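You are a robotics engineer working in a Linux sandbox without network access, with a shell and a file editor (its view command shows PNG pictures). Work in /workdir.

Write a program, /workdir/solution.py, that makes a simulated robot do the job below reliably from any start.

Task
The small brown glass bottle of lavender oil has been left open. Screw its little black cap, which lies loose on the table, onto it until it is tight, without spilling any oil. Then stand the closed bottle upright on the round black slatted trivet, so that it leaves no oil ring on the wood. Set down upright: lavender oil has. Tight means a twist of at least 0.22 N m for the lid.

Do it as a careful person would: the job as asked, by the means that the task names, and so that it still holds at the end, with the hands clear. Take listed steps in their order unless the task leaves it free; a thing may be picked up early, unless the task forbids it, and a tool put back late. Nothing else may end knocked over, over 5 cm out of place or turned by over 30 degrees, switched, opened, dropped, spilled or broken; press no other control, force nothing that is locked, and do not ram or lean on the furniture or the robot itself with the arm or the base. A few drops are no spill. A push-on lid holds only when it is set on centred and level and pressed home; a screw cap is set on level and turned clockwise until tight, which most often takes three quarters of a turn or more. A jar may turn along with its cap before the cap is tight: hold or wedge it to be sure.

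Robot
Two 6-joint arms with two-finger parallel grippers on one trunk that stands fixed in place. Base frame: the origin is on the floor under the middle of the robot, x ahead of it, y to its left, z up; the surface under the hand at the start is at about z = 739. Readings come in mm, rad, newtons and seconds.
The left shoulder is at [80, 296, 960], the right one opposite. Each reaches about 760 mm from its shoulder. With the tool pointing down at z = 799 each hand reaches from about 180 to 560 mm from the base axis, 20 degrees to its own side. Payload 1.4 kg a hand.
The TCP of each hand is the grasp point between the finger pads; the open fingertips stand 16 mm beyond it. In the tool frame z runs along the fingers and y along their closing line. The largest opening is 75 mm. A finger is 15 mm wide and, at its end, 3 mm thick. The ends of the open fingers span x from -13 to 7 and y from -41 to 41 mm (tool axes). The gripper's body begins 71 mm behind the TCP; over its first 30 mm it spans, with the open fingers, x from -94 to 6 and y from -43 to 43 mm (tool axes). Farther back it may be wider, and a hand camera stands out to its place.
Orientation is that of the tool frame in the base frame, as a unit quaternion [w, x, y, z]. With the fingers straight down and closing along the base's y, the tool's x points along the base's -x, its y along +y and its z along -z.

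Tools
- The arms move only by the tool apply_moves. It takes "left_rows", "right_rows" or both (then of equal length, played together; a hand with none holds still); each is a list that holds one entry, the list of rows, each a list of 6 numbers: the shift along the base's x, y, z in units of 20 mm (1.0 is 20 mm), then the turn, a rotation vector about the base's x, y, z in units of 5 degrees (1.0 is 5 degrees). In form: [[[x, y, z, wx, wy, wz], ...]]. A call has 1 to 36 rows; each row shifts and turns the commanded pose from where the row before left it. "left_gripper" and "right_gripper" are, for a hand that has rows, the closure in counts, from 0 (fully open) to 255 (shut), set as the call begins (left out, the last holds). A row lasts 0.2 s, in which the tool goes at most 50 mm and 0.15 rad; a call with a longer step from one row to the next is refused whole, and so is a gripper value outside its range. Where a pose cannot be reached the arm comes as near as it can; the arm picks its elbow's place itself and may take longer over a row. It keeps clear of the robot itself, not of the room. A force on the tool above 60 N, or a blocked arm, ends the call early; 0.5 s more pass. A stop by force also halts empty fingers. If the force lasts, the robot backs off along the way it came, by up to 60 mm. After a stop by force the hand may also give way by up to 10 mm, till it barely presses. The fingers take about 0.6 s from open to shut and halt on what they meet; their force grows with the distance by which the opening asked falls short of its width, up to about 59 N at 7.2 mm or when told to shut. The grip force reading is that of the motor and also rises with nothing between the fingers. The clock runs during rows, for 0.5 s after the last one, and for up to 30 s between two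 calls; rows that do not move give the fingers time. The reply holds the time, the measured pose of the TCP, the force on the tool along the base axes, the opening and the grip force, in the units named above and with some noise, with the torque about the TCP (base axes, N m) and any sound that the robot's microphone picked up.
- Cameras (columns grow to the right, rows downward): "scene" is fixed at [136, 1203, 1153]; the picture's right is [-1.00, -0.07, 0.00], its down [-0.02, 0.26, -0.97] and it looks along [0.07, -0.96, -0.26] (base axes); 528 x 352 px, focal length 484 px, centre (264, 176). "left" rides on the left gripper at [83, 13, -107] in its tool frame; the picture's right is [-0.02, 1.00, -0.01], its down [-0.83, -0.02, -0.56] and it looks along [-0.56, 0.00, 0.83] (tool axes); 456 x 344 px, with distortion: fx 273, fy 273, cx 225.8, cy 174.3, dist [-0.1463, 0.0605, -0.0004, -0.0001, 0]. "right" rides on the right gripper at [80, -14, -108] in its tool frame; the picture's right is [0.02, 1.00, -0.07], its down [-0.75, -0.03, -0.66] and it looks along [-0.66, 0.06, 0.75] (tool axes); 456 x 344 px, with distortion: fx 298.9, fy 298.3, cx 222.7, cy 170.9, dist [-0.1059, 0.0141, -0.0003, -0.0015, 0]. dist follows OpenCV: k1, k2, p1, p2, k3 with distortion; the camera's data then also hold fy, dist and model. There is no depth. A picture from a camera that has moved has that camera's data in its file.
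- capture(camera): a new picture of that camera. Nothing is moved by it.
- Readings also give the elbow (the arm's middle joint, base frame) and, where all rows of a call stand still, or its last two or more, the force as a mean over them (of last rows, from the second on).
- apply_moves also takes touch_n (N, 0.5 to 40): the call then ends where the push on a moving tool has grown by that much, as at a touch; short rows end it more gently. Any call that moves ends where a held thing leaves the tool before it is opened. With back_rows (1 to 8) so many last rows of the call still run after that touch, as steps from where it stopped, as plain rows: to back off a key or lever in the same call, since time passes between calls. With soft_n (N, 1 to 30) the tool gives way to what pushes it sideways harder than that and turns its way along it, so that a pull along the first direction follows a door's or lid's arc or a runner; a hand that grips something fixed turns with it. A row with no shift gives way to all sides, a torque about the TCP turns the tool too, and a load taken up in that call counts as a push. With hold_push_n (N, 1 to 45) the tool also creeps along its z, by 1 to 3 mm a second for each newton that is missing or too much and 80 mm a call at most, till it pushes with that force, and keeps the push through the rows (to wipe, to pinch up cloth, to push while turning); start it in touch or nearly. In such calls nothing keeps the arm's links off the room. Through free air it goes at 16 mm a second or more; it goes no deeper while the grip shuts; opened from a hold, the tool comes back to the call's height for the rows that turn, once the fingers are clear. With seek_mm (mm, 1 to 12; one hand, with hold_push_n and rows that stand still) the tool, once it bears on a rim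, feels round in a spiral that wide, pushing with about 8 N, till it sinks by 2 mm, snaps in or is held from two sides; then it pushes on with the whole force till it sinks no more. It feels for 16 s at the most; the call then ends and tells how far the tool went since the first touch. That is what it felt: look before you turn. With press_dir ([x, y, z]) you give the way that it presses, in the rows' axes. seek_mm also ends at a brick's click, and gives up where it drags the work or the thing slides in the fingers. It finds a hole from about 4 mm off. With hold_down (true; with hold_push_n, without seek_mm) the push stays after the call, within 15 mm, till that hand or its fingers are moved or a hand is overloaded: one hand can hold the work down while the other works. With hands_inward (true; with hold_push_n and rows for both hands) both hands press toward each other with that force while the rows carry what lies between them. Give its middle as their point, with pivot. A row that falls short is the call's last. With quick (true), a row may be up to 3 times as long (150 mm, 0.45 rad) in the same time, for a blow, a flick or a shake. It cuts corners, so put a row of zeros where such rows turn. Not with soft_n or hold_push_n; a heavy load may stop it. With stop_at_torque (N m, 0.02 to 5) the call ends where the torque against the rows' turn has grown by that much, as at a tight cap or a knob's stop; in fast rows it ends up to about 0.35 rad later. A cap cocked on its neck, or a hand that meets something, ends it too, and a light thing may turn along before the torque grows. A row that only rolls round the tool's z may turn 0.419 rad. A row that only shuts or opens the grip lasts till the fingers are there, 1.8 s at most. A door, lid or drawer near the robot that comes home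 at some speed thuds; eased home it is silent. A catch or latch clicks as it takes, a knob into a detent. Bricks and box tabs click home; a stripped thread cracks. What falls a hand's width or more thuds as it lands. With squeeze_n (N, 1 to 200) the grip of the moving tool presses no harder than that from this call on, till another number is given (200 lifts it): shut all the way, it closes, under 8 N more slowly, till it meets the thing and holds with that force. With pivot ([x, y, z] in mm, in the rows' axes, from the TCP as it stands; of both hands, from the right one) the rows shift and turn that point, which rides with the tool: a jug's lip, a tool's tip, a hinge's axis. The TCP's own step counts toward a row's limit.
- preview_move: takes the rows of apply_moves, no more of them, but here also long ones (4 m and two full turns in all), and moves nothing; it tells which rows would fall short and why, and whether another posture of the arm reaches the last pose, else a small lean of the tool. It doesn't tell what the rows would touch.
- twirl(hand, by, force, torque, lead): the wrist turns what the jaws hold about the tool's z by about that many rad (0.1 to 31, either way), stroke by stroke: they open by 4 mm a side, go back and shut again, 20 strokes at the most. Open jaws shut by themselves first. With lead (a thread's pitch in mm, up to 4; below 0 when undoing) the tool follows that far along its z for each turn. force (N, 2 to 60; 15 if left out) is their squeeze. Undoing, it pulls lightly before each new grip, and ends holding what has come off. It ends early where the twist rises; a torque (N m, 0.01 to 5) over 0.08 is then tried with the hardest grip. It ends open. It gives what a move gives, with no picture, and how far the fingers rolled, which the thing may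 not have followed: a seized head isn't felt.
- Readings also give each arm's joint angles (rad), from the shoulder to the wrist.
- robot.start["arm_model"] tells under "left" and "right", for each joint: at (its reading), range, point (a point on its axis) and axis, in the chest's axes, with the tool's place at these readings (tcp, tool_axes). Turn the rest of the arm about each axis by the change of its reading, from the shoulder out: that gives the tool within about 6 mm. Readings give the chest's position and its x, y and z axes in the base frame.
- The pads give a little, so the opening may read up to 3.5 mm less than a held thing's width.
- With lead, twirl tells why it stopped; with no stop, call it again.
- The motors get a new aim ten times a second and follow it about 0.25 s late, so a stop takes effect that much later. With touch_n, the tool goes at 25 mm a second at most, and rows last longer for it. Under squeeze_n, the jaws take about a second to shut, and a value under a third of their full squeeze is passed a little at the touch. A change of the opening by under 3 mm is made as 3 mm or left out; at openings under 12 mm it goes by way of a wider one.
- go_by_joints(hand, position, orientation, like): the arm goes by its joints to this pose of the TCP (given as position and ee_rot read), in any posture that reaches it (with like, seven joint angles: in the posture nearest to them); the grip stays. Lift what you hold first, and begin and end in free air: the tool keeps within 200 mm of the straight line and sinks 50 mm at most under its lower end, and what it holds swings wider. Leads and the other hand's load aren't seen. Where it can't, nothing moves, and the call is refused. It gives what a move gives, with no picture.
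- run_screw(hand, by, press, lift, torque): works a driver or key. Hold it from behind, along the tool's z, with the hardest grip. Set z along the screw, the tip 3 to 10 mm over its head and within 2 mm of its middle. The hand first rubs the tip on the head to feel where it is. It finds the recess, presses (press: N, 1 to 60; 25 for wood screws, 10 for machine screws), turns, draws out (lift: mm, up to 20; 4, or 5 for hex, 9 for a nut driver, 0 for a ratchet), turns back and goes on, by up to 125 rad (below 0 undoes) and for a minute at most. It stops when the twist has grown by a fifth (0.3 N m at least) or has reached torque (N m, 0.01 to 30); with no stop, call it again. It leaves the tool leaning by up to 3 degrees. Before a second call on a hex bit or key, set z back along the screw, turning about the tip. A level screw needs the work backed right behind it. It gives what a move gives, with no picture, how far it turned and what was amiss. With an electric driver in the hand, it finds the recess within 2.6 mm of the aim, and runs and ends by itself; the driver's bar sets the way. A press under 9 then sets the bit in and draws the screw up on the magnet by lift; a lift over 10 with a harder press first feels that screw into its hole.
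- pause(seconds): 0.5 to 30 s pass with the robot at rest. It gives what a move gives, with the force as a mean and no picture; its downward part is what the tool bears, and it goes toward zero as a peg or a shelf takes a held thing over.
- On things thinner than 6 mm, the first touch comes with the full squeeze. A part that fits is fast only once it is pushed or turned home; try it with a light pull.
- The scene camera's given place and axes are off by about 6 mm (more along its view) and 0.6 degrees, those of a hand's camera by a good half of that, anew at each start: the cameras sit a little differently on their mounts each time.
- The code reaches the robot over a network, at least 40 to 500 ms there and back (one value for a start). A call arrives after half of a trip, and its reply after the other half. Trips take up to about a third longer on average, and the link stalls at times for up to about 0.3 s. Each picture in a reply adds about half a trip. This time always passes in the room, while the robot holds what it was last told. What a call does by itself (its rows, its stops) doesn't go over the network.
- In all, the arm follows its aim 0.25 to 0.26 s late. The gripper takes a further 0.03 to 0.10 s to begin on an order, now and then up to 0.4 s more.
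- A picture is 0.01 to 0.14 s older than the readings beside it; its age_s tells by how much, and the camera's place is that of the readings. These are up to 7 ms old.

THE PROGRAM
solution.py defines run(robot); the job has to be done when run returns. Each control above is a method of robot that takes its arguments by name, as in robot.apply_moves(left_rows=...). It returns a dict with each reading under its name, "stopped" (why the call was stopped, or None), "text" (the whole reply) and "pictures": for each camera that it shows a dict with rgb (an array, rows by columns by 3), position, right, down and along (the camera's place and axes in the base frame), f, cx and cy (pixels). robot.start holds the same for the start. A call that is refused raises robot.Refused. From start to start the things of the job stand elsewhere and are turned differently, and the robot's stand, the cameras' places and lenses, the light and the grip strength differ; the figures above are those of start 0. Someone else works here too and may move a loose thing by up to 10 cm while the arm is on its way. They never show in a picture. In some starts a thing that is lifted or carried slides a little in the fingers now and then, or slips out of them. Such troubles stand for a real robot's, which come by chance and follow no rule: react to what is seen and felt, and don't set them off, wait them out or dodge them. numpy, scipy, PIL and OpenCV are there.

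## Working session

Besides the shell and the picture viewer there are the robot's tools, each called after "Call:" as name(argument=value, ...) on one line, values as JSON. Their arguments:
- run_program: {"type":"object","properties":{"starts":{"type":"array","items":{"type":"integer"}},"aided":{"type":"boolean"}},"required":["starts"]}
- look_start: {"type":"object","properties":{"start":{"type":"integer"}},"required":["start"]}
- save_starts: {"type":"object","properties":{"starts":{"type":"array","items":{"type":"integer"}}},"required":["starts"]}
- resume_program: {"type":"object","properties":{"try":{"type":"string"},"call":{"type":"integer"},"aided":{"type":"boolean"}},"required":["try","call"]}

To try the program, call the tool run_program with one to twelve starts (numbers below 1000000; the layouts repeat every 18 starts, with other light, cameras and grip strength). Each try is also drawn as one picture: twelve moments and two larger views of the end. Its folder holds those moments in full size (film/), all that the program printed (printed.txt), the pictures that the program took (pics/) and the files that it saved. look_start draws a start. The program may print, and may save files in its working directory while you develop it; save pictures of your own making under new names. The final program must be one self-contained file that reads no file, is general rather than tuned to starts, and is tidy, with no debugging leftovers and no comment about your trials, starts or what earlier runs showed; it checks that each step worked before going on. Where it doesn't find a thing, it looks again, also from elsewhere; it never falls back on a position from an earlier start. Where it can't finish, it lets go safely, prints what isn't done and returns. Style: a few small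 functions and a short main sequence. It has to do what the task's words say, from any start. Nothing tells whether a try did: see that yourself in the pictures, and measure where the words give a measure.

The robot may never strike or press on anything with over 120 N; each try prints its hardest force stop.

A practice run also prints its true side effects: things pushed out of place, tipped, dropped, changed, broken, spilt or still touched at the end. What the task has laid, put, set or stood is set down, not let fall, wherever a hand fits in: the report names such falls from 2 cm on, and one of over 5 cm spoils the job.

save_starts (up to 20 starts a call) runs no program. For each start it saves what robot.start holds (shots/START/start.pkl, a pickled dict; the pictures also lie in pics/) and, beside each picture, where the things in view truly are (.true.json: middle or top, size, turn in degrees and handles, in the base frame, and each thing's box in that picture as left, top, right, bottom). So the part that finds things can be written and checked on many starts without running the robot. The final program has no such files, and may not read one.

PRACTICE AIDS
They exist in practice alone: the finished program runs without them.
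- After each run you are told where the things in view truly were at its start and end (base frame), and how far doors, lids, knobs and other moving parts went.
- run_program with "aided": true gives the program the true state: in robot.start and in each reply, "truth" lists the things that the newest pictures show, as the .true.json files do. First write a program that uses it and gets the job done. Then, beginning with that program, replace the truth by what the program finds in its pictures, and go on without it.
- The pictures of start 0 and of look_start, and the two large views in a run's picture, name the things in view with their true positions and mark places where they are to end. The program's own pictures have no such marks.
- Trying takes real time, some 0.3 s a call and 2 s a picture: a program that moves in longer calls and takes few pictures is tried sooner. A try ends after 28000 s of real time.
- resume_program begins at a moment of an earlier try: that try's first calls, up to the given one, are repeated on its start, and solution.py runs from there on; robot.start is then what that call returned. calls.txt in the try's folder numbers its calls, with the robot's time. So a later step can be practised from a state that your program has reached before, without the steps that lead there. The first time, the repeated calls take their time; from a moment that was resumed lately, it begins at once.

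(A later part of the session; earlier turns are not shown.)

View /workdir/runs/040_start3023/film.png

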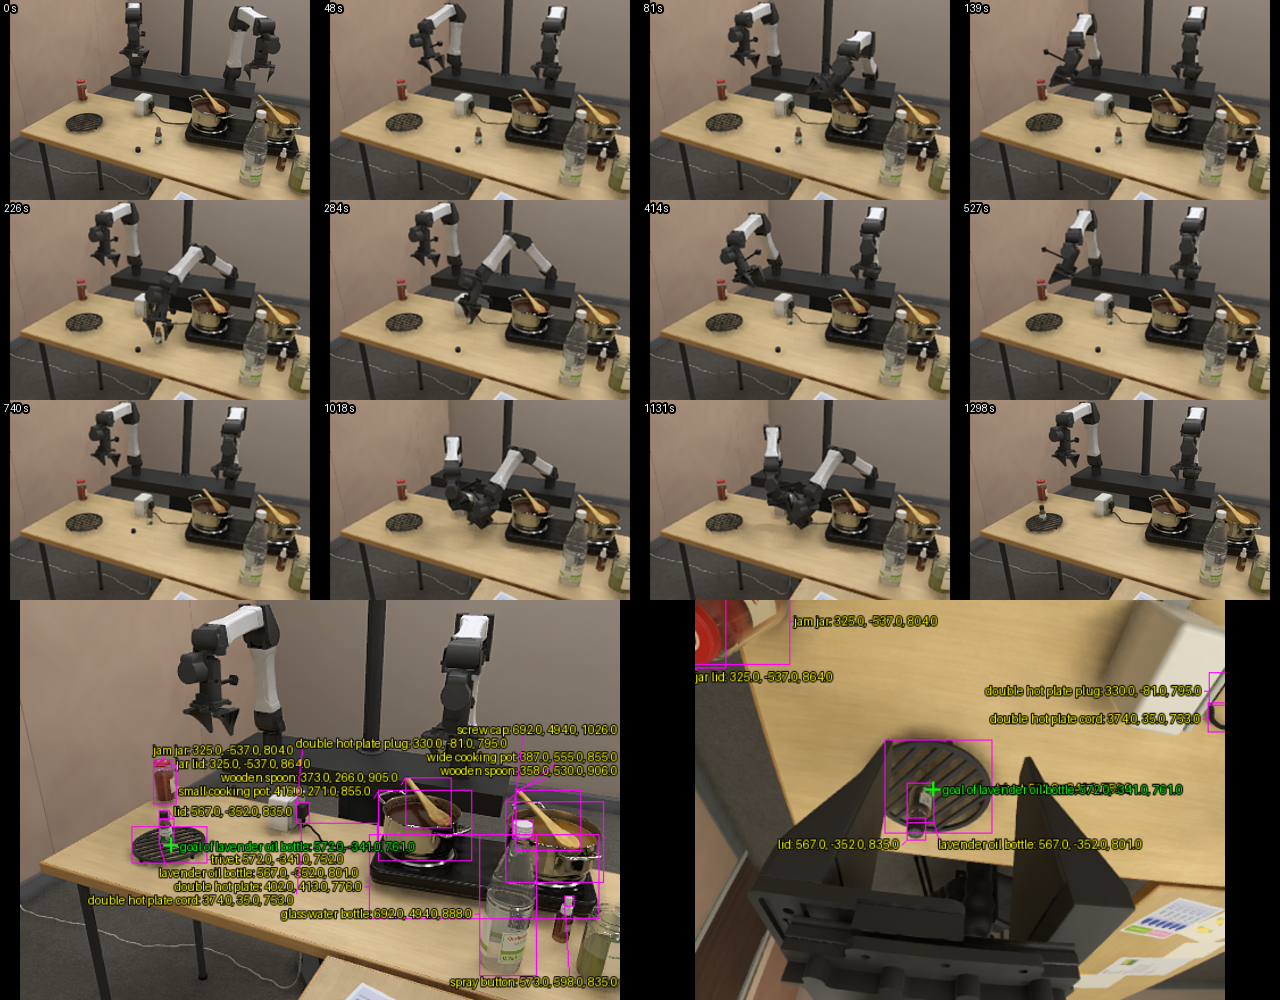

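View /workdir/runs/040_start3008/film.png

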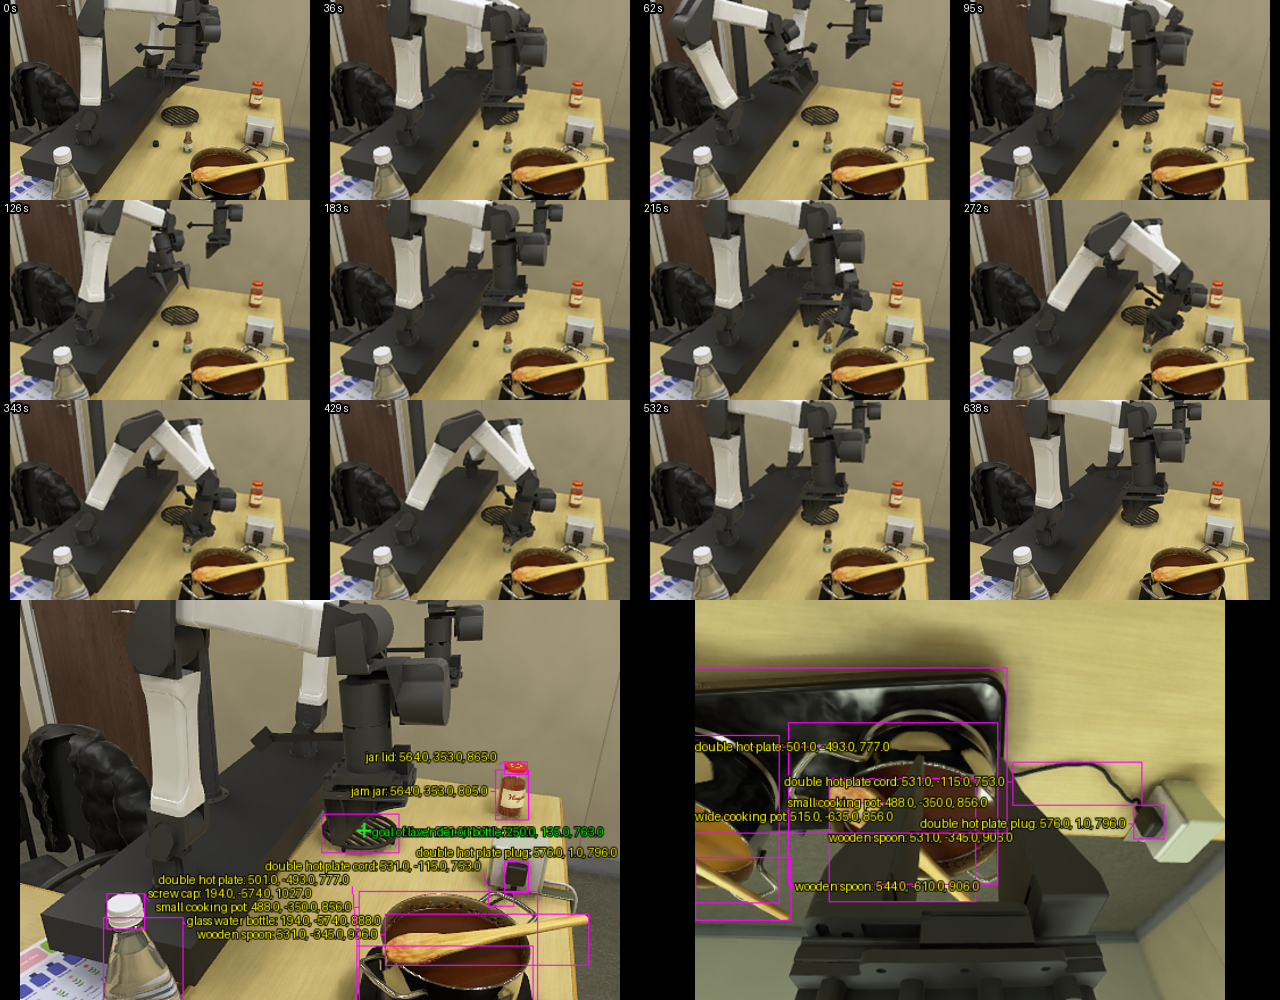

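```bash
cd /workdir && cat solution.py
```

```text
"""Screw the black cap onto the lavender oil bottle, then stand the bottle on the trivet.

The hand cameras survey the table, which also calibrates the arms. One hand holds the bottle while the other
seats and tightens the cap. After a setback the hands let go and the job goes on from a fresh survey.

Lengths are in mm. Poses are 4 x 4 matrices; the geometric helpers take stacks of them.
"""
from contextlib import suppress
from dataclasses import dataclass, replace
from itertools import product

import cv2
import numpy as np
from scipy import ndimage
from scipy.optimize import least_squares
from scipy.spatial.distance import cdist
from scipy.spatial.transform import Rotation

X, Y, Z = np.eye(3)


class Setback(Exception):
    """A step did not work out; the message says what was seen or felt."""


# ---------------------------------------------------------------- geometry

def spin(vector):
    """Rotation matrices for rotation vectors."""
    vector = np.array(vector, float)
    return Rotation.from_rotvec(vector.reshape(-1, 3)).as_matrix().reshape(vector.shape + (3,))


def turn(axis, degrees):
    return spin(np.radians(degrees)[..., None] * axis)


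def frame(axes=np.eye(3), origin=(0, 0, 0)):
    pose = np.zeros(np.broadcast_shapes(np.shape(axes)[:-2], np.shape(origin)[:-1]) + (4, 4))
    pose[..., :3, :3], pose[..., :3, 3], pose[..., 3, 3] = axes, origin, 1
    return pose


def place(pose, points):
    """Points given in a pose's own axes, in the outer frame."""
    return (pose[..., :3, :3] @ np.asarray(points, float)[..., None])[..., 0] + pose[..., :3, 3]


def norm(vectors):
    return np.linalg.norm(vectors, axis=-1)


def hand_pose(point, yaw, pitch, grip=(0, 0, 0)):
    """Tool point `grip` at `point`, fingers toward `yaw` and `pitch` below level, camera on top."""
    axes = turn(Z, yaw) @ turn(Y, pitch) @ np.array([[0, 0, 1], [0, -1, 0], [1, 0, 0]])
    return frame(axes, point - axes @ np.asarray(grip, float))


def raised(pose, height):
    return frame(origin=np.asarray(height, float)[..., None] * Z) @ pose


# ---------------------------------------------------------------- kinematics

JOINT_AXES = np.array([Z, Y, Y, Y, Z, X])
LINKS = np.array([[0, 0, 0], [20, 0, 0], [0, 0, 264], [245, 0, 60], [74, 0, 0], [0, 0, 0]])
FLANGE = frame(turn(Y, 90), [166.4, 0, -44])
JOINT_LOW = np.array([-2.0, -.6, -1.15, -1.536, -1.536, -2.059])
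JOINT_HIGH = np.array([2.0, 2.059, 1.483, 1.536, 1.536, 2.059])


def link_frames(joints):
    """The six links and the tool, seen from the arm's foot."""
    steps = frame(spin(joints[..., None] * JOINT_AXES), LINKS)
    frames = [steps[..., 0, :, :]]
    for i in range(1, 6):
        frames.append(frames[-1] @ steps[..., i, :, :])
    return frames + [frames[-1] @ FLANGE]


def joint_angles(pose):
    """Inverse kinematics; a pose beyond reach gives an elbow beyond its limit."""
    wrist = pose @ np.linalg.inv(FLANGE)
    x, y, z = np.moveaxis(wrist[..., :3, 3], -1, 0)
    yaw = np.arctan2(y, x)
    axes = spin(-yaw[..., None] * Z) @ wrist[..., :3, :3]
    pitch = np.arctan2(-axes[..., 2, 0], axes[..., 0, 0])
    out, up = np.hypot(x, y) - 20 - 74 * np.cos(pitch), z + 74 * np.sin(pitch)
    upper, fore = norm(LINKS[2:4])
    bend = np.arccos(np.clip((out**2 + up**2 - upper**2 - fore**2) / (2 * upper * fore), -1, 1))
    shoulder = np.arctan2(out, up) - np.arctan2(fore * np.sin(bend), upper + fore * np.cos(bend))
    elbow = bend - np.arctan2(245, 60)
    return np.stack([yaw, shoulder, elbow, pitch - shoulder - elbow,
                     np.arcsin(np.clip(axes[..., 1, 0], -1, 1)),
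                     np.arctan2(-axes[..., 1, 2], axes[..., 1, 1])], axis=-1)


def rows_between(path):
    """The rows of apply_moves that lead through a path of joint angles."""
    poses = link_frames(path)[-1]
    turns = Rotation.from_matrix(poses[1:, :3, :3] @ np.linalg.inv(poses[:-1, :3, :3]))
    return np.hstack([np.diff(poses[:, :3, 3], axis=0) / 20, turns.as_rotvec(degrees=True) / 5])


# ---------------------------------------------------------------- arms

# What the readings may be off by: foot shift and tilt, joint offsets, wrist sag, camera shift and turn.
ERROR_MEAN = np.array([0, 0, -2, 0, -1, 0, 0, .7, 0, 0, 0, 0, .7, .3, 0, 0, 0, 0, 0, 0])
ERROR_SPREAD = np.array([4, 3, 3, .4, .5, .1, .6, .7, .7, 3, 3, 3, .2, .2, 4, 4, 4, .4, .4, .4])
# A quiver as wide as each joint's friction band keeps the joints from sticking.
DITHER = np.radians([.35, .9, -1.0, .7, .45, .45])
SETTLE_ROWS = 6


class Arm:
    """One arm with its hand; joint angles are those read, poses are the corrected ones."""

    def __init__(self, robot, readings, name):
        self.robot, self.readings, self.name = robot, readings, name
        self.side = 1 if name == "left" else -1
        self.foot = frame(origin=[60, 300 * self.side, 960])
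        self.error = ERROR_MEAN
        self.aimed, self.barred = self.joints(), []

    def get(self, reading):
        return np.array(self.readings[f"{self.name}_{reading}"])

    def joints(self):
        axes = Rotation.from_quat(np.roll(self.get("ee_rot"), -1)).as_matrix()
        return joint_angles(frame(axes, self.get("position") - self.foot[:3, 3]))

    def true_foot(self):
        shift = self.error[:3] + self.error[9] * np.array([3.7, 0, -.9])
        return self.foot @ frame(spin(np.radians(self.error[3:6])), shift)

    def slack(self, joints):
        pitch = joints[..., 1:4].sum(axis=-1)
        slack = self.error[6:12] + np.zeros_like(joints)
        slack[..., 3] += self.error[12] * np.cos(pitch)
        slack[..., 4] -= self.error[13] * np.sin(pitch) * np.sin(joints[..., 4])
        return np.radians(slack)

    def frames(self, joints):
        foot = self.true_foot()
        return [foot @ link for link in link_frames(joints + self.slack(joints))]

    def pose(self):
        return self.frames(self.joints())[-1]

    def solve(self, pose):
        joints = joint_angles(np.linalg.inv(self.true_foot()) @ pose)
        return joints - self.slack(joints)

    def send(self, rows, **options):
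        try:
            self.readings.update(self.robot.apply_moves(**{f"{self.name}_rows": [rows]}, **options))
            trouble = self.readings["stopped"]
            if "would meet" in self.readings["text"]:
                trouble = "it would meet the robot itself"
                self.barred.append(self.joints())
        except self.robot.Refused as refusal:
            trouble = f"refused: {refusal}"
        if trouble:
            self.aimed = self.joints()
            raise Setback(f"the {self.name} arm was stopped ({trouble})")

    def follow(self, path, dither=True, touching=False):
        """Run through joint angles, one row each, and settle at the last."""
        path = np.vstack([path] + [path[-1]] * SETTLE_ROWS)
        togo = np.arange(len(path))[::-1]
        quiver = (-1)**togo * (togo > 0) * (dither | (togo < SETTLE_ROWS))
        rows = rows_between(np.vstack([self.aimed, path + np.outer(quiver, DITHER)]))
        for first in range(0, len(rows), 36):
            self.send(rows[first:first + 36].tolist())
        self.aimed = path[-1] if touching else self.joints()

    def glide(self, pose, step=5, touching=False):
        """Move the tool along a straight line."""
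        start = self.frames(self.aimed)[-1]
        shift = pose[:3, 3] - start[:3, 3]
        swing = Rotation.from_matrix(pose[:3, :3] @ start[:3, :3].T).as_rotvec()
        share = np.linspace(0, 1, 2 + int(max(norm(shift), 80 * norm(swing)) / step))[1:, None]
        line = frame(spin(share * swing) @ start[:3, :3], start[:3, 3] + share * shift)
        self.follow(self.solve(line), touching=touching)

    def settle_at(self, pose, within=1.2):
        """Reach a pose in free air, correcting for sag; by halves where the joints stick and jump."""
        for tries in range(6):
            if tries > 1:
                self.aimed = (self.aimed + self.solve(pose)) / 2
            self.glide(pose)
            miss = norm(self.pose()[:3, 3] - pose[:3, 3])
            if miss < max(within, .7 * tries):
                break
        if miss > 15:
            raise Setback(f"the {self.name} hand stays {miss:.0f} mm short of its aim")

    def grip(self, opening):
        self.send([[0.0] * 6] * 2, **{f"{self.name}_gripper": round(255 * (1 - opening / 75))})

    def gripping(self):
        return self.get("finger_force") > 10

    def release(self, opening, rise=0):
        """Ease off, part the fingers gently, open them and rise."""
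        with suppress(Setback):
            self.glide(self.pose())
        if opening > self.get("opening") + 15:
            self.grip(self.get("opening") + 5)
        self.grip(opening)
        if rise:
            self.glide(raised(self.pose(), rise))


# ---------------------------------------------------------------- seeing

TABLE = 739  # roughly; the pictures tell the true height
NORMALS = (turn(Z, np.arange(0, 360, 10)) @ X)[:, :2]
EYE = np.array([83, 0, -107])
FINGERTIPS = np.array([[5, -39.3, 16], [5, 39.3, 16]])
DISC = np.array([(x, y, 0) for x in range(-60, 61, 3) for y in range(-60, 61, 3) if np.hypot(x, y) <= 60])
WAVES = np.vstack([turn(Z, np.arange(0, 180, 2)) @ X * 2 * np.pi / pitch for pitch in range(15, 28)])


def sample(image, pixels, order=1):
    return ndimage.map_coordinates(image, [pixels[..., 1] - .5, pixels[..., 0] - .5], order=order, cval=np.nan)


class View:
    """A hand camera's picture, with light and tints measured against the wooden table."""

    def __init__(self, arm, picture):
        self.arm, self.joints, self.opening = arm, arm.joints(), arm.get("opening")
        axes = Rotation.from_matrix(np.column_stack([picture[k] for k in ("right", "down", "along")])).as_matrix()
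        self.mount = np.linalg.inv(arm.foot @ link_frames(self.joints)[-1]) @ frame(axes, picture["position"])
        self.focal = np.array([picture["f"], picture.get("fy", picture["f"])])
        self.centre = np.array([picture["cx"], picture["cy"]])
        self.lens = np.array(picture.get("dist", np.zeros(5)), float)
        red, green, blue = np.moveaxis(np.log(cv2.GaussianBlur(np.float32(picture["rgb"]), (0, 0), .7) + 12), -1, 0)
        tones = np.stack([(red + green) / 2, red - green, green - blue])
        likeness = tones[0] + 3 * tones[2]
        wood = np.median(tones[:, likeness >= np.percentile(likeness, 75)], axis=1)
        self.light, self.red, self.yellow = tones[0] - wood[0], tones[1] - wood[1], tones[2] / max(wood[2], .1)

    def bare_wood(self):
        wood = (abs(self.red + .02) < .06) & (abs(self.yellow - 1.04) < .26) & (self.light > -.9)
        patches, _ = ndimage.label(ndimage.binary_erosion(wood, iterations=2))
        return np.float32((patches > 0) & (np.bincount(patches.ravel())[patches] > 4000))

    def true_mount(self):
        return self.mount @ frame(spin(np.radians(self.arm.error[17:])), self.arm.error[14:17])

    def camera(self):
        return self.arm.frames(self.joints)[-1] @ self.true_mount()

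    def project(self, points, camera=None):
        camera = self.camera() if camera is None else camera
        local = (points - camera[:3, 3]) @ camera[:3, :3]
        x, y = np.moveaxis(local[..., :2] / np.maximum(local[..., 2:], 1), -1, 0)
        k1, k2, p1, p2, k3 = self.lens
        r2 = np.minimum(x * x + y * y, 2)
        gain = 1 + r2 * (k1 + r2 * (k2 + r2 * k3)) + 2 * (p1 * y + p2 * x) * (r2 < 2)
        return np.stack([x * gain + p2 * r2, y * gain + p1 * r2], axis=-1) * self.focal + self.centre

    def point_at(self, pixel, z):
        """Where the line of sight through a pixel is at height z."""
        camera = self.camera()
        flat = cv2.undistortPoints(((pixel - self.centre) / self.focal)[None, None], np.eye(3), self.lens)
        ray = camera[:3, :3] @ np.append(flat, 1)
        return camera[:3, 3] + ray * (z - camera[2, 3]) / ray[2]


@dataclass(eq=False)
class Thing:
    """A round thing: the (radius, height) profile of its dark part, a test of its looks, and where it stands."""
    name: str
    profile: tuple
    looks_right: callable
    sure: float
    foot: np.ndarray = None
    size: float = 1
    sightings: tuple = ()

    def radius(self):
        return self.profile[0][0] * self.size

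    def height(self):
        return self.profile[-1][1]

    def middle(self):
        return Z * np.mean([height for _, height in self.profile])

    def surface(self):
        ring = turn(Z, np.arange(0, 360, 4)) @ X
        return np.vstack([ring * radius * self.size + Z * height for radius, height in self.profile])


@dataclass
class Sighting:
    view: View
    foot: np.ndarray
    pixel: np.ndarray = None
    size: float = 1
    score: float = 0


def top_warmth(view, thing, foot):
    pixels = view.project(foot + thing.surface()[-90:] * [.5, .5, 1])
    return np.median(10 * sample(view.red, pixels) + sample(view.yellow, pixels))


def black_on_top(view, thing, foot):
    return top_warmth(view, thing, foot) < .65


def brown_on_top(view, thing, foot):
    return top_warmth(view, thing, foot) > .65


def stripes(view, thing, foot):
    """Strength and phase, for each of WAVES, of the wood showing between slats."""
    wood = np.ma.masked_invalid(sample(view.yellow, view.project(foot + thing.middle() + DISC)))
    return np.exp(-1j * WAVES @ DISC.T) @ np.ma.filled(wood - wood.mean(), 0) / len(DISC)


def slatted(view, thing, foot):
    return abs(stripes(view, thing, foot)).max() > .06


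def cap_shows_over_slats(view, top):
    """Whether there is a solid black patch at `top`, with less wood showing than all around it."""
    patches = [view.project(top + spread * DISC[::3, None] + .15 * DISC[::7]) for spread in (.17, .6)]
    near, around = np.percentile(sample(view.yellow + view.light, np.array(patches)), 85, axis=-1)
    return np.nanmin(near) < np.nanmedian(around) - .7


CAP = Thing("cap", ((11.2, 0), (11.2, 17.5)), black_on_top, .8)
OPEN_BOTTLE = Thing("bottle", ((15.6, 38), (15.6, 47), (13.2, 54), (8.8, 77), (8.3, 80)), brown_on_top, .7)
CAPPED_BOTTLE = Thing("bottle", ((15.6, 38), (15.6, 47), (11.2, 84)), black_on_top, .7)
TRIVET = Thing("trivet", ((90, 12), (90, 16)), slatted, .4)


def outline(view, thing, foot):
    """The pixel of the thing's middle, and from there the outermost pixel along each of NORMALS."""
    pixels = view.project(foot + np.vstack([thing.middle(), thing.surface()]))
    return pixels[0], pixels[np.argmax(pixels @ NORMALS.T, axis=0)] - pixels[0]


def match(view, thing, foot, reach):
    """Slide the outline by up to `reach` mm to where it best parts dark from bright; gives score and foot."""
    middle, rim = outline(view, thing, foot)
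    radius = (rim * NORMALS).sum(axis=1).mean()
    if radius < 4 or (abs(middle - view.centre) > 1.4 * view.centre).any():
        return 0, foot
    band = np.clip(.16 * radius, 1.5, 6)
    steps = np.arange(0, reach * radius / thing.profile[0][0], band)
    spots = middle + np.stack(np.meshgrid(*[np.union1d(steps, -steps)] * 2), axis=-1).reshape(-1, 1, 2)
< truncated lines 358-704 >
...BODY)]
PICKING = Grasp(73, 3, 48, LID)
TURNING = replace(PICKING, opening=34)
CARRYING = {"bottle": [Grasp(75, 16, 62, BODY, hover=100), Grasp(75, 30, 62, BODY), Grasp(75, 68, 55, NECK_OR_LID)],
            "cap": [Grasp(75, 8, 55, LID, hover=45)]}


def weakest(*margins):
    """The least of several margins, as far as it matters, with their mean to break ties."""
    margins = np.minimum(np.broadcast_arrays(*margins), 2 * ROOMY)
    return np.minimum(margins.min(axis=0), ROOMY) + margins.mean(axis=0) / 20


def gaps_between(first, second):
    """The gap between each posture of one sweep and each of another."""
    (one, sizes), (two, radii) = first, second
    spans = cdist(one.reshape(-1, 3), two.reshape(-1, 3)).reshape(one.shape[:2] + two.shape[:2])
    return ((spans - radii).min(axis=3) - sizes[:, None]).min(axis=1)


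def standing(foot, heights, radius):
    """Balls that cover a round thing, in the form of a sweep."""
    return foot + np.outer(heights, Z)[None], np.full(len(heights), radius)


def plan_station(scene, foot, cap_foot):
    """How best to hold the bottle at `foot`, pick the cap if given and turn it: (room left, the three grasps)."""
    room, plans = scene.room(scene.bottle, scene.cap), []
    for holder, holding in product(scene.arms, HOLDING):
        hold = replace(holding, arm=holder, yaw=YAWS)
        pick, work = (replace(grasp, arm=scene.other(holder), yaw=YAWS) for grasp in (PICKING, TURNING))
        held = replace(hold, opening=hold.width[1]).sweep(foot, [0])
        stroke = weakest(work.ease(room, foot, (RIM - 25, RIM + 25)),
                         gaps_between(held, work.sweep(foot, (RIM - 14, RIM + 15))) + 5)
        stroke = ndimage.minimum_filter1d(stroke, HALF_STROKE // 5 + 1, mode="wrap")
        hook = replace(work, pitch=work.pitch - HOOK_TILT).ease(room, foot, (RIM - 12, RIM + 15))
        picks = np.full(stroke.shape, ROOMY)
        if cap_foot is not None:
            reach = pick.sweep(cap_foot)
            picks = weakest(pick.ease(room, cap_foot), gaps_between(standing(foot, [15, 40, 65], 18), reach),
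                            gaps_between(held, reach), gaps_between(hold.sweep(foot), standing(cap_foot, [9], 18)))
        score = weakest(hold.ease(room, foot)[:, None], picks.max(axis=1)[:, None], stroke, hook)
        i, k = np.unravel_index(score.argmax(), score.shape)
        yaws = YAWS[[i, picks[i].argmax(), k]]
        plans.append((score[i, k], *(replace(grasp, yaw=yaw) for grasp, yaw in zip((hold, pick, work), yaws))))
    return max(plans, key=lambda plan: plan[0])


def plan_carry(scene, thing, goal):
    """How best to carry a thing to `goal`, rather gripped deep and steeply: (room left, the grasp, its last yaw)."""
    feet, plans = np.linspace(thing.foot, goal, 9), []
    feet[1:, 2] = goal[2]
    for arm, carrying, pitch in product(scene.arms, CARRYING[thing.name], (60, 75, 90, 105, 120, 135, 140)):
        x, y, _ = (feet[[0, -1]] - arm.foot[:3, 3]).T
        yaws = np.linspace(*np.degrees(np.arctan2(y, x)), len(feet)) + YAWS[:, None]
        grasp = replace(carrying, arm=arm, yaw=yaws, pitch=pitch)
        score = weakest(*grasp.ease(scene.room(thing), feet).T)
        merit = (1 - abs(pitch - 75) / 80) * (1 - grasp.height / 90)
        score = np.minimum(score, merit * np.minimum(score, 10 + score / 10))
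        plans.append((score.max(), replace(grasp, yaw=yaws[score.argmax(), 0]), yaws[score.argmax(), -1]))
    return max(plans, key=lambda plan: plan[0])


def best_spot(scene, thing, room_at):
    """The free spot that leaves the hands most room, rather a short, low way off; None if the thing may stay."""
    room, best, spot = scene.room(thing), room_at(thing.foot) + 8, None
    for there in sorted(WORK_SPOTS + scene.table * Z, key=lambda there: norm(there - thing.foot)):
        cost = norm(there - thing.foot) / 100 + room.highest_between(thing.foot, there) / 3
        if ROOMY - cost > best and not room.highest_between(there, there):
            score = room_at(there) - cost
            if score > best:
                score += 4 * min(plan_carry(scene, thing, there)[0], 0)
            if score > best:
                best, spot = score, there
    return spot


def room_for_bottle(scene, foot):
    """The room left with the bottle at `foot`; it counts for less if the cap would have to be moved too."""
    room_left = plan_station(scene, foot, None)[0]
    if scene.cap and room_left > CRAMPED:
        return max(plan_station(scene, foot, scene.cap.foot)[0], room_left - 8)
    return room_left - 8


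# ---------------------------------------------------------------- handling

TIGHT = .42  # N m as read, well over what is asked because joint friction may make up part of it
SNUG = .15  # from here on the cap is turned in half steps
TIGHT_WHEN_SLIPPING = .28  # enough if it lasts, where the pads can give no more
TURN_STEP, LEAST_TURN, MOST_TURN = 5, 120, 1000  # degrees
HOOK_OFFSETS = [(0, 0), (0, 4), (0, -4), (5, 0), (-5, 0), (5, 4), (5, -4), (-5, 4), (-5, -4)]


def approach(scene, grasp, thing, lifts):
    """Come down over a thing in stages, looking at each; a hand reaching out flat sees too little of it."""
    grasp.arm.grip(grasp.opening)
    scene.go(grasp.arm, grasp.posture(thing.foot, lifts[0]))
    for lift in lifts:
        grasp.arm.settle_at(grasp.pose(thing.foot, lift))
        if grasp.pitch <= 120:
            recheck(scene, scene.capture(grasp.arm), thing)


def check_hold(grasp, name):
    if not grasp.holds():
        raise Setback(f"the {grasp.arm.name} hand has no hold of the {name}")


def squeeze(grasp, name):
    grasp.arm.grip(0)
    check_hold(grasp, name)


def take(scene, grasp, thing):
    """Grip a thing; gives the grasp as it came out."""
    approach(scene, grasp, thing, (grasp.hover, max(grasp.hover - 55, 25)))
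    grasp.arm.settle_at(grasp.pose(thing.foot, 6))
    grasp.arm.settle_at(grasp.pose(thing.foot), within=4)
    miss = grasp.foot() - thing.foot
    squeeze(grasp, thing.name)
    return replace(grasp, height=grasp.height + miss[2], beyond=miss @ grasp.ahead())


def touch_down(grasp, foot):
    """Lower the held thing in small steps until the hand no longer follows; gives where its foot seems to be."""
    heights = [np.inf, np.clip(grasp.foot()[2] - foot[2] + 4, 15, 28)]
    grasp.arm.settle_at(grasp.pose(foot, heights[1]))
    for lift in np.arange(heights[1] - 7, -16, -2.5):
        grasp.arm.glide(grasp.pose(foot, lift), touching=True)
        heights.append(grasp.foot()[2] - foot[2])
        if heights[-1] - lift > 5 and heights[-3] - heights[-1] < 2.5:
            break
    return grasp.foot()


def set_down(grasp, foot):
    """Feel for the surface, undo the sideways drift, stand the held thing at `foot` and let go; gives its place."""
    felt = np.append(foot[:2], touch_down(grasp, foot)[2])
    grasp.arm.settle_at(grasp.pose(felt, 5))
    for lift in (-2, -4, -6):
        grasp.arm.glide(grasp.pose(felt, lift), step=2, touching=True)
        reached = grasp.foot()
        if reached[2] < felt[2] + 1.5:
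            break
    grasp.arm.release(grasp.opening, grasp.hover)
    return np.append(reached[:2], foot[2])


def swing(scene, grasp, thing, goal):
    """Carry the held thing upright to over `goal`, keeping it low until something lies in the way."""
    x, y, _ = grasp.arm.pose()[:3, 1] @ turn(Z, grasp.yaw)
    yaws = grasp.yaw + np.linspace(np.degrees(np.arctan2(x, -y)), 0, 25)
    feet = np.linspace(grasp.foot(), goal, 25) * [1, 1, 0] + thing.foot * Z
    lifts = [12 + 1.5 * scene.room(thing).highest_between(feet[0], foot + feet[1] - feet[0]) for foot in feet]
    for i in range(25):
        if i % 8 == 0 or lifts[i - 1] < lifts[i + 1]:
            grasp.arm.glide(replace(grasp, yaw=yaws[i]).pose(feet[i], lifts[i]))
            check_hold(grasp, thing.name)


def carry(scene, thing, goal, aim=None):
    """Take a thing to `goal`, where `aim` may refine the place; gives the arm used and the place."""
    room_left, grasp, yaw = plan_carry(scene, thing, goal)
    if room_left < CRAMPED:
        raise Setback(f"no hand has room to carry the {thing.name}")
    grasp = take(scene, grasp, thing)
    arriving = replace(grasp, yaw=yaw)
    try:
        swing(scene, arriving, thing, arriving.lookout(goal))
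        return grasp.arm, set_down(arriving, aim(scene, grasp.arm) if aim else np.append(goal[:2], thing.foot[2]))
    except Setback:
        if grasp.holds():
            swing(scene, grasp, thing, thing.foot)
            set_down(grasp, thing.foot)
        raise


def make_room(scene, thing, room_at):
    spot = best_spot(scene, thing, room_at)
    if spot is not None:
        arm, foot = carry(scene, thing, spot)
        scene.put(thing, foot)
        look_from_above(scene, arm, [foot[:2]])
        recheck(scene, scene.views[-1], scene.landmarks[-1])


def hook(work, mouth):
    """Dip the tilted cap's low lip beside the neck, draw it against the neck and level it; true if it sank on."""
    arm, tilted, ahead = work.arm, replace(work, pitch=work.pitch - HOOK_TILT), work.ahead()
    arm.settle_at(tilted.pose(mouth - 5 * ahead, 10))
    arm.glide(tilted.pose(mouth - 5 * ahead, -10), step=2, touching=True)
    arm.glide(tilted.pose(mouth + 6 * ahead, -10), step=1, touching=True)
    arm.glide(work.pose(mouth + 6 * ahead, -12), step=2.4, touching=True)
    arm.glide(work.pose(mouth, -20), step=2, touching=True)
    return work.foot()[2] < mouth[2] - 7


def seat(work, foot):
    """Feel for the rim, as the cap may have slid in the fingers, then hook the cap over the neck."""
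    rim = foot + RIM * Z - 8 * work.ahead()
    work.height += (touch_down(work, rim) - rim)[2]
    for ahead, aside in HOOK_OFFSETS:
        mouth = foot + turn(Z, work.yaw) @ [ahead, aside, RIM]
        work.arm.glide(work.pose(mouth - 5 * work.ahead(), 15), step=3)
        check_hold(work, "cap")
        if hook(work, mouth):
            return
    raise Setback("the cap won't go onto the neck")


def put_cap_on(scene, pick, work):
    """Pick up the cap and seat it on the neck; gives the grasp that holds it there."""
    pick = take(scene, pick, scene.cap)
    arm, work = pick.arm, replace(work, height=pick.height, beyond=pick.beyond)
    try:
        arm.glide(pick.pose(scene.cap.foot, pick.hover))
        scene.go(arm, work.posture(scene.bottle.foot, RIM + 30))
        check_hold(work, "cap")
        seat(work, scene.bottle.foot)
    except Setback:
        if pick.holds():
            arm.glide(raised(arm.pose(), 30))
            scene.go(arm, pick.posture(scene.cap.foot, pick.hover))
            set_down(pick, scene.cap.foot)
        raise
    scene.cap, scene.turned, scene.tight = None, 0, False
    return work


def tighten(scene, work):
    """Turn the cap clockwise, stroke by stroke, until both hands feel the twist between them."""
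    arm, lip, offset, twists = work.arm, work.foot(), 0, [0]
    while twists[-1] < TIGHT and min(twists[-6:]) < TIGHT_WHEN_SLIPPING:
        if len(twists) * TURN_STEP > MOST_TURN:
            raise Setback("the cap turns without getting tight")
        if offset <= -HALF_STROKE or not work.holds():
            offset, work.height = HALF_STROKE, TURNING.height
            arm.release(work.opening)
            arm.settle_at(replace(work, yaw=work.yaw + offset).pose(lip))
            squeeze(work, "cap")
        step = TURN_STEP if twists[-1] < SNUG else TURN_STEP / 2
        offset, scene.turned = offset - step, scene.turned + step
        arm.glide(replace(work, yaw=work.yaw + offset).pose(lip, -6), touching=True)
        twists.append((arm.get("moment") - scene.other(arm).get("moment"))[2] / 2)
    if scene.turned < LEAST_TURN:
        raise Setback("the cap jams before it is screwed down")
    scene.tight = True
    print(f"The cap is tight: {twists[-1]:.2f} N m after {scene.turned:.0f} degrees.")


def arrange(scene):
    """Move the bottle, then the cap, if that gives the hands more room; gives the grasps to hold, pick and turn."""
    make_room(scene, scene.bottle, lambda foot: room_for_bottle(scene, foot))
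    if scene.cap:
        make_room(scene, scene.cap, lambda foot: plan_station(scene, scene.bottle.foot, foot)[0])
    room_left, *grasps = plan_station(scene, scene.bottle.foot, scene.cap and scene.cap.foot)
    if room_left < CRAMPED:
        raise Setback("the hands have no room to work on the bottle")
    return grasps


def close_bottle(scene):
    hold, pick, work = arrange(scene)
    approach(scene, replace(work, opening=75), scene.bottle, (RIM + 35, RIM + 10))
    scene.park(work.arm)
    hold = take(scene, hold, scene.bottle)
    if scene.cap:
        work = put_cap_on(scene, pick, work)
    else:
        work.arm.grip(work.opening)
        scene.go(work.arm, work.posture(scene.bottle.foot, RIM + 25))
        for lift in (RIM + 10, RIM - 12):
            work.arm.settle_at(work.pose(scene.bottle.foot, lift))
    tighten(scene, work)
    work.arm.release(work.opening, 35)
    scene.park(work.arm)
    scene.put(CAPPED_BOTTLE, np.append(hold.foot()[:2], scene.bottle.foot[2]))
    hold.arm.release(hold.opening, hold.hover)
    scene.park(hold.arm)


def gap_between_slats(scene, arm):
    """The place near the trivet's middle where the bottle rests on two slats."""
    recheck(scene, scene.capture(arm), scene.trivet)
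    waves = stripes(scene.views[-1], scene.trivet, scene.trivet.foot)
    best = abs(waves).argmax()
    return scene.trivet.foot + 18 * Z - np.angle(waves[best]) * WAVES[best] / norm(WAVES[best])**2


def stand_on_trivet(scene):
    arm, foot = carry(scene, scene.bottle, scene.trivet.foot + 18 * Z, gap_between_slats)
    if not cap_shows_over_slats(scene.capture(arm), foot + scene.bottle.height() * Z):
        raise Setback("the bottle can't be seen standing on the trivet")
    scene.park(arm)


def let_go(scene):
    """Open the hands and take them clear, the upper one first; one that is stuck doesn't hold up the other."""
    for arm in sorted(scene.arms, key=lambda arm: -arm.pose()[2, 3]):
        with suppress(Setback):
            if arm.gripping():
                arm.release(min(arm.get("opening") + 20, 75))
            arm.glide(raised(arm.pose(), max(scene.table + 135 - arm.pose()[2, 3], 0)))
        with suppress(Setback):
            scene.park(arm)


# ---------------------------------------------------------------- main sequence

ATTEMPTS = 9


def run(robot):
    scene = Scene(robot)
    for _ in range(ATTEMPTS):
        try:
            survey(scene)
            if scene.cap or not scene.tight:
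                close_bottle(scene)
            stand_on_trivet(scene)
            print("Done: the bottle is closed tight and stands on the trivet.")
            return
        except Setback as trouble:
            print(f"Setback: {trouble}.")
            let_go(scene)
            scene.forget()
    print(f"Not done: the cap {'is' if scene.tight else 'is not'} screwed tight; the bottle isn't seen on the trivet.")
```

```bash
cd /workdir && ls runs/040_start3008/pics | tail -6; ls runs/040_start3023 runs/040_start3023/film; ls runs/040_start3023/pics | grep png | head -60; awk 'NR>=70 && NR<=125' runs/040_start3023/calls.txt | cut -c1-260
```

```text
248_left.json
248_left.png
262_left.json
262_left.png
285_left.json
285_left.png
runs/040_start3023:
calls.txt
film
film.png
pics
printed.txt
solution.py

runs/040_start3023/film:
00_0s.png
01_48s.png
02_81s.png
03_139s.png
04_226s.png
05_284s.png
06_414s.png
07_527s.png
08_740s.png
09_1018s.png
10_1131s.png
11_1298s.png
000_left.png
000_right.png
000_scene.png
009_left.png
011_left.png
015_left.png
020_right.png
024_right.png
027_right.png
032_left.png
034_left.png
038_left.png
041_left.png
043_left.png
047_left.png
051_right.png
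054_right.png
057_right.png
059_right.png
062_right.png
064_right.png
076_left.png
082_left.png
116_left.png
139_left.png
143_left.png
145_left.png
148_right.png
151_right.png
154_right.png
158_left.png
160_left.png
163_left.png
167_left.png
169_left.png
172_left.png
176_right.png
178_right.png
180_right.png
182_right.png
184_right.png
188_right.png
247_left.png
257_right.png
259_right.png
269_left.png
274_left.png
289_right.png
296_right.png
449_right.png
453_right.png
463_right.png
485_right.png
70 246.5 s apply_moves
71 251.2 s apply_moves
72 253.3 s apply_moves
73 255.6 s apply_moves
74 258.0 s apply_moves
75 260.2 s apply_moves
76 262.5 s apply_moves
77 264.7 s apply_moves
78 266.9 s apply_moves
79 269.2 s apply_moves
80 271.6 s apply_moves
81 273.9 s apply_moves
82 276.5 s apply_moves
83 279.3 s apply_moves
84 281.7 s apply_moves
85 284.0 s apply_moves
86 285.2 s apply_moves
87 286.6 s apply_moves
88 292.7 s apply_moves
89 297.8 s apply_moves
90 298.1 s capture
91 303.9 s apply_moves
92 324.2 s apply_moves
93 332.2 s apply_moves
94 334.8 s apply_moves
95 337.0 s apply_moves
96 339.2 s apply_moves
97 341.7 s apply_moves
98 343.9 s apply_moves
99 346.1 s apply_moves
100 348.3 s apply_moves
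101 350.9 s apply_moves
102 355.1 s apply_moves
103 363.2 s apply_moves
104 367.8 s apply_moves
105 369.2 s apply_moves
106 371.9 s apply_moves
107 373.1 s apply_moves
108 380.0 s apply_moves
109 380.3 s capture
110 388.7 s apply_moves
111 390.4 s apply_moves
112 390.7 s capture
113 394.9 s apply_moves
114 395.2 s capture
115 400.9 s apply_moves
116 405.6 s apply_moves
117 405.9 s capture
118 414.1 s apply_moves
119 414.5 s capture
120 422.9 s apply_moves
121 425.9 s apply_moves
122 426.2 s capture
123 433.6 s apply_moves
124 444.3 s apply_moves
125 444.6 s capture
```

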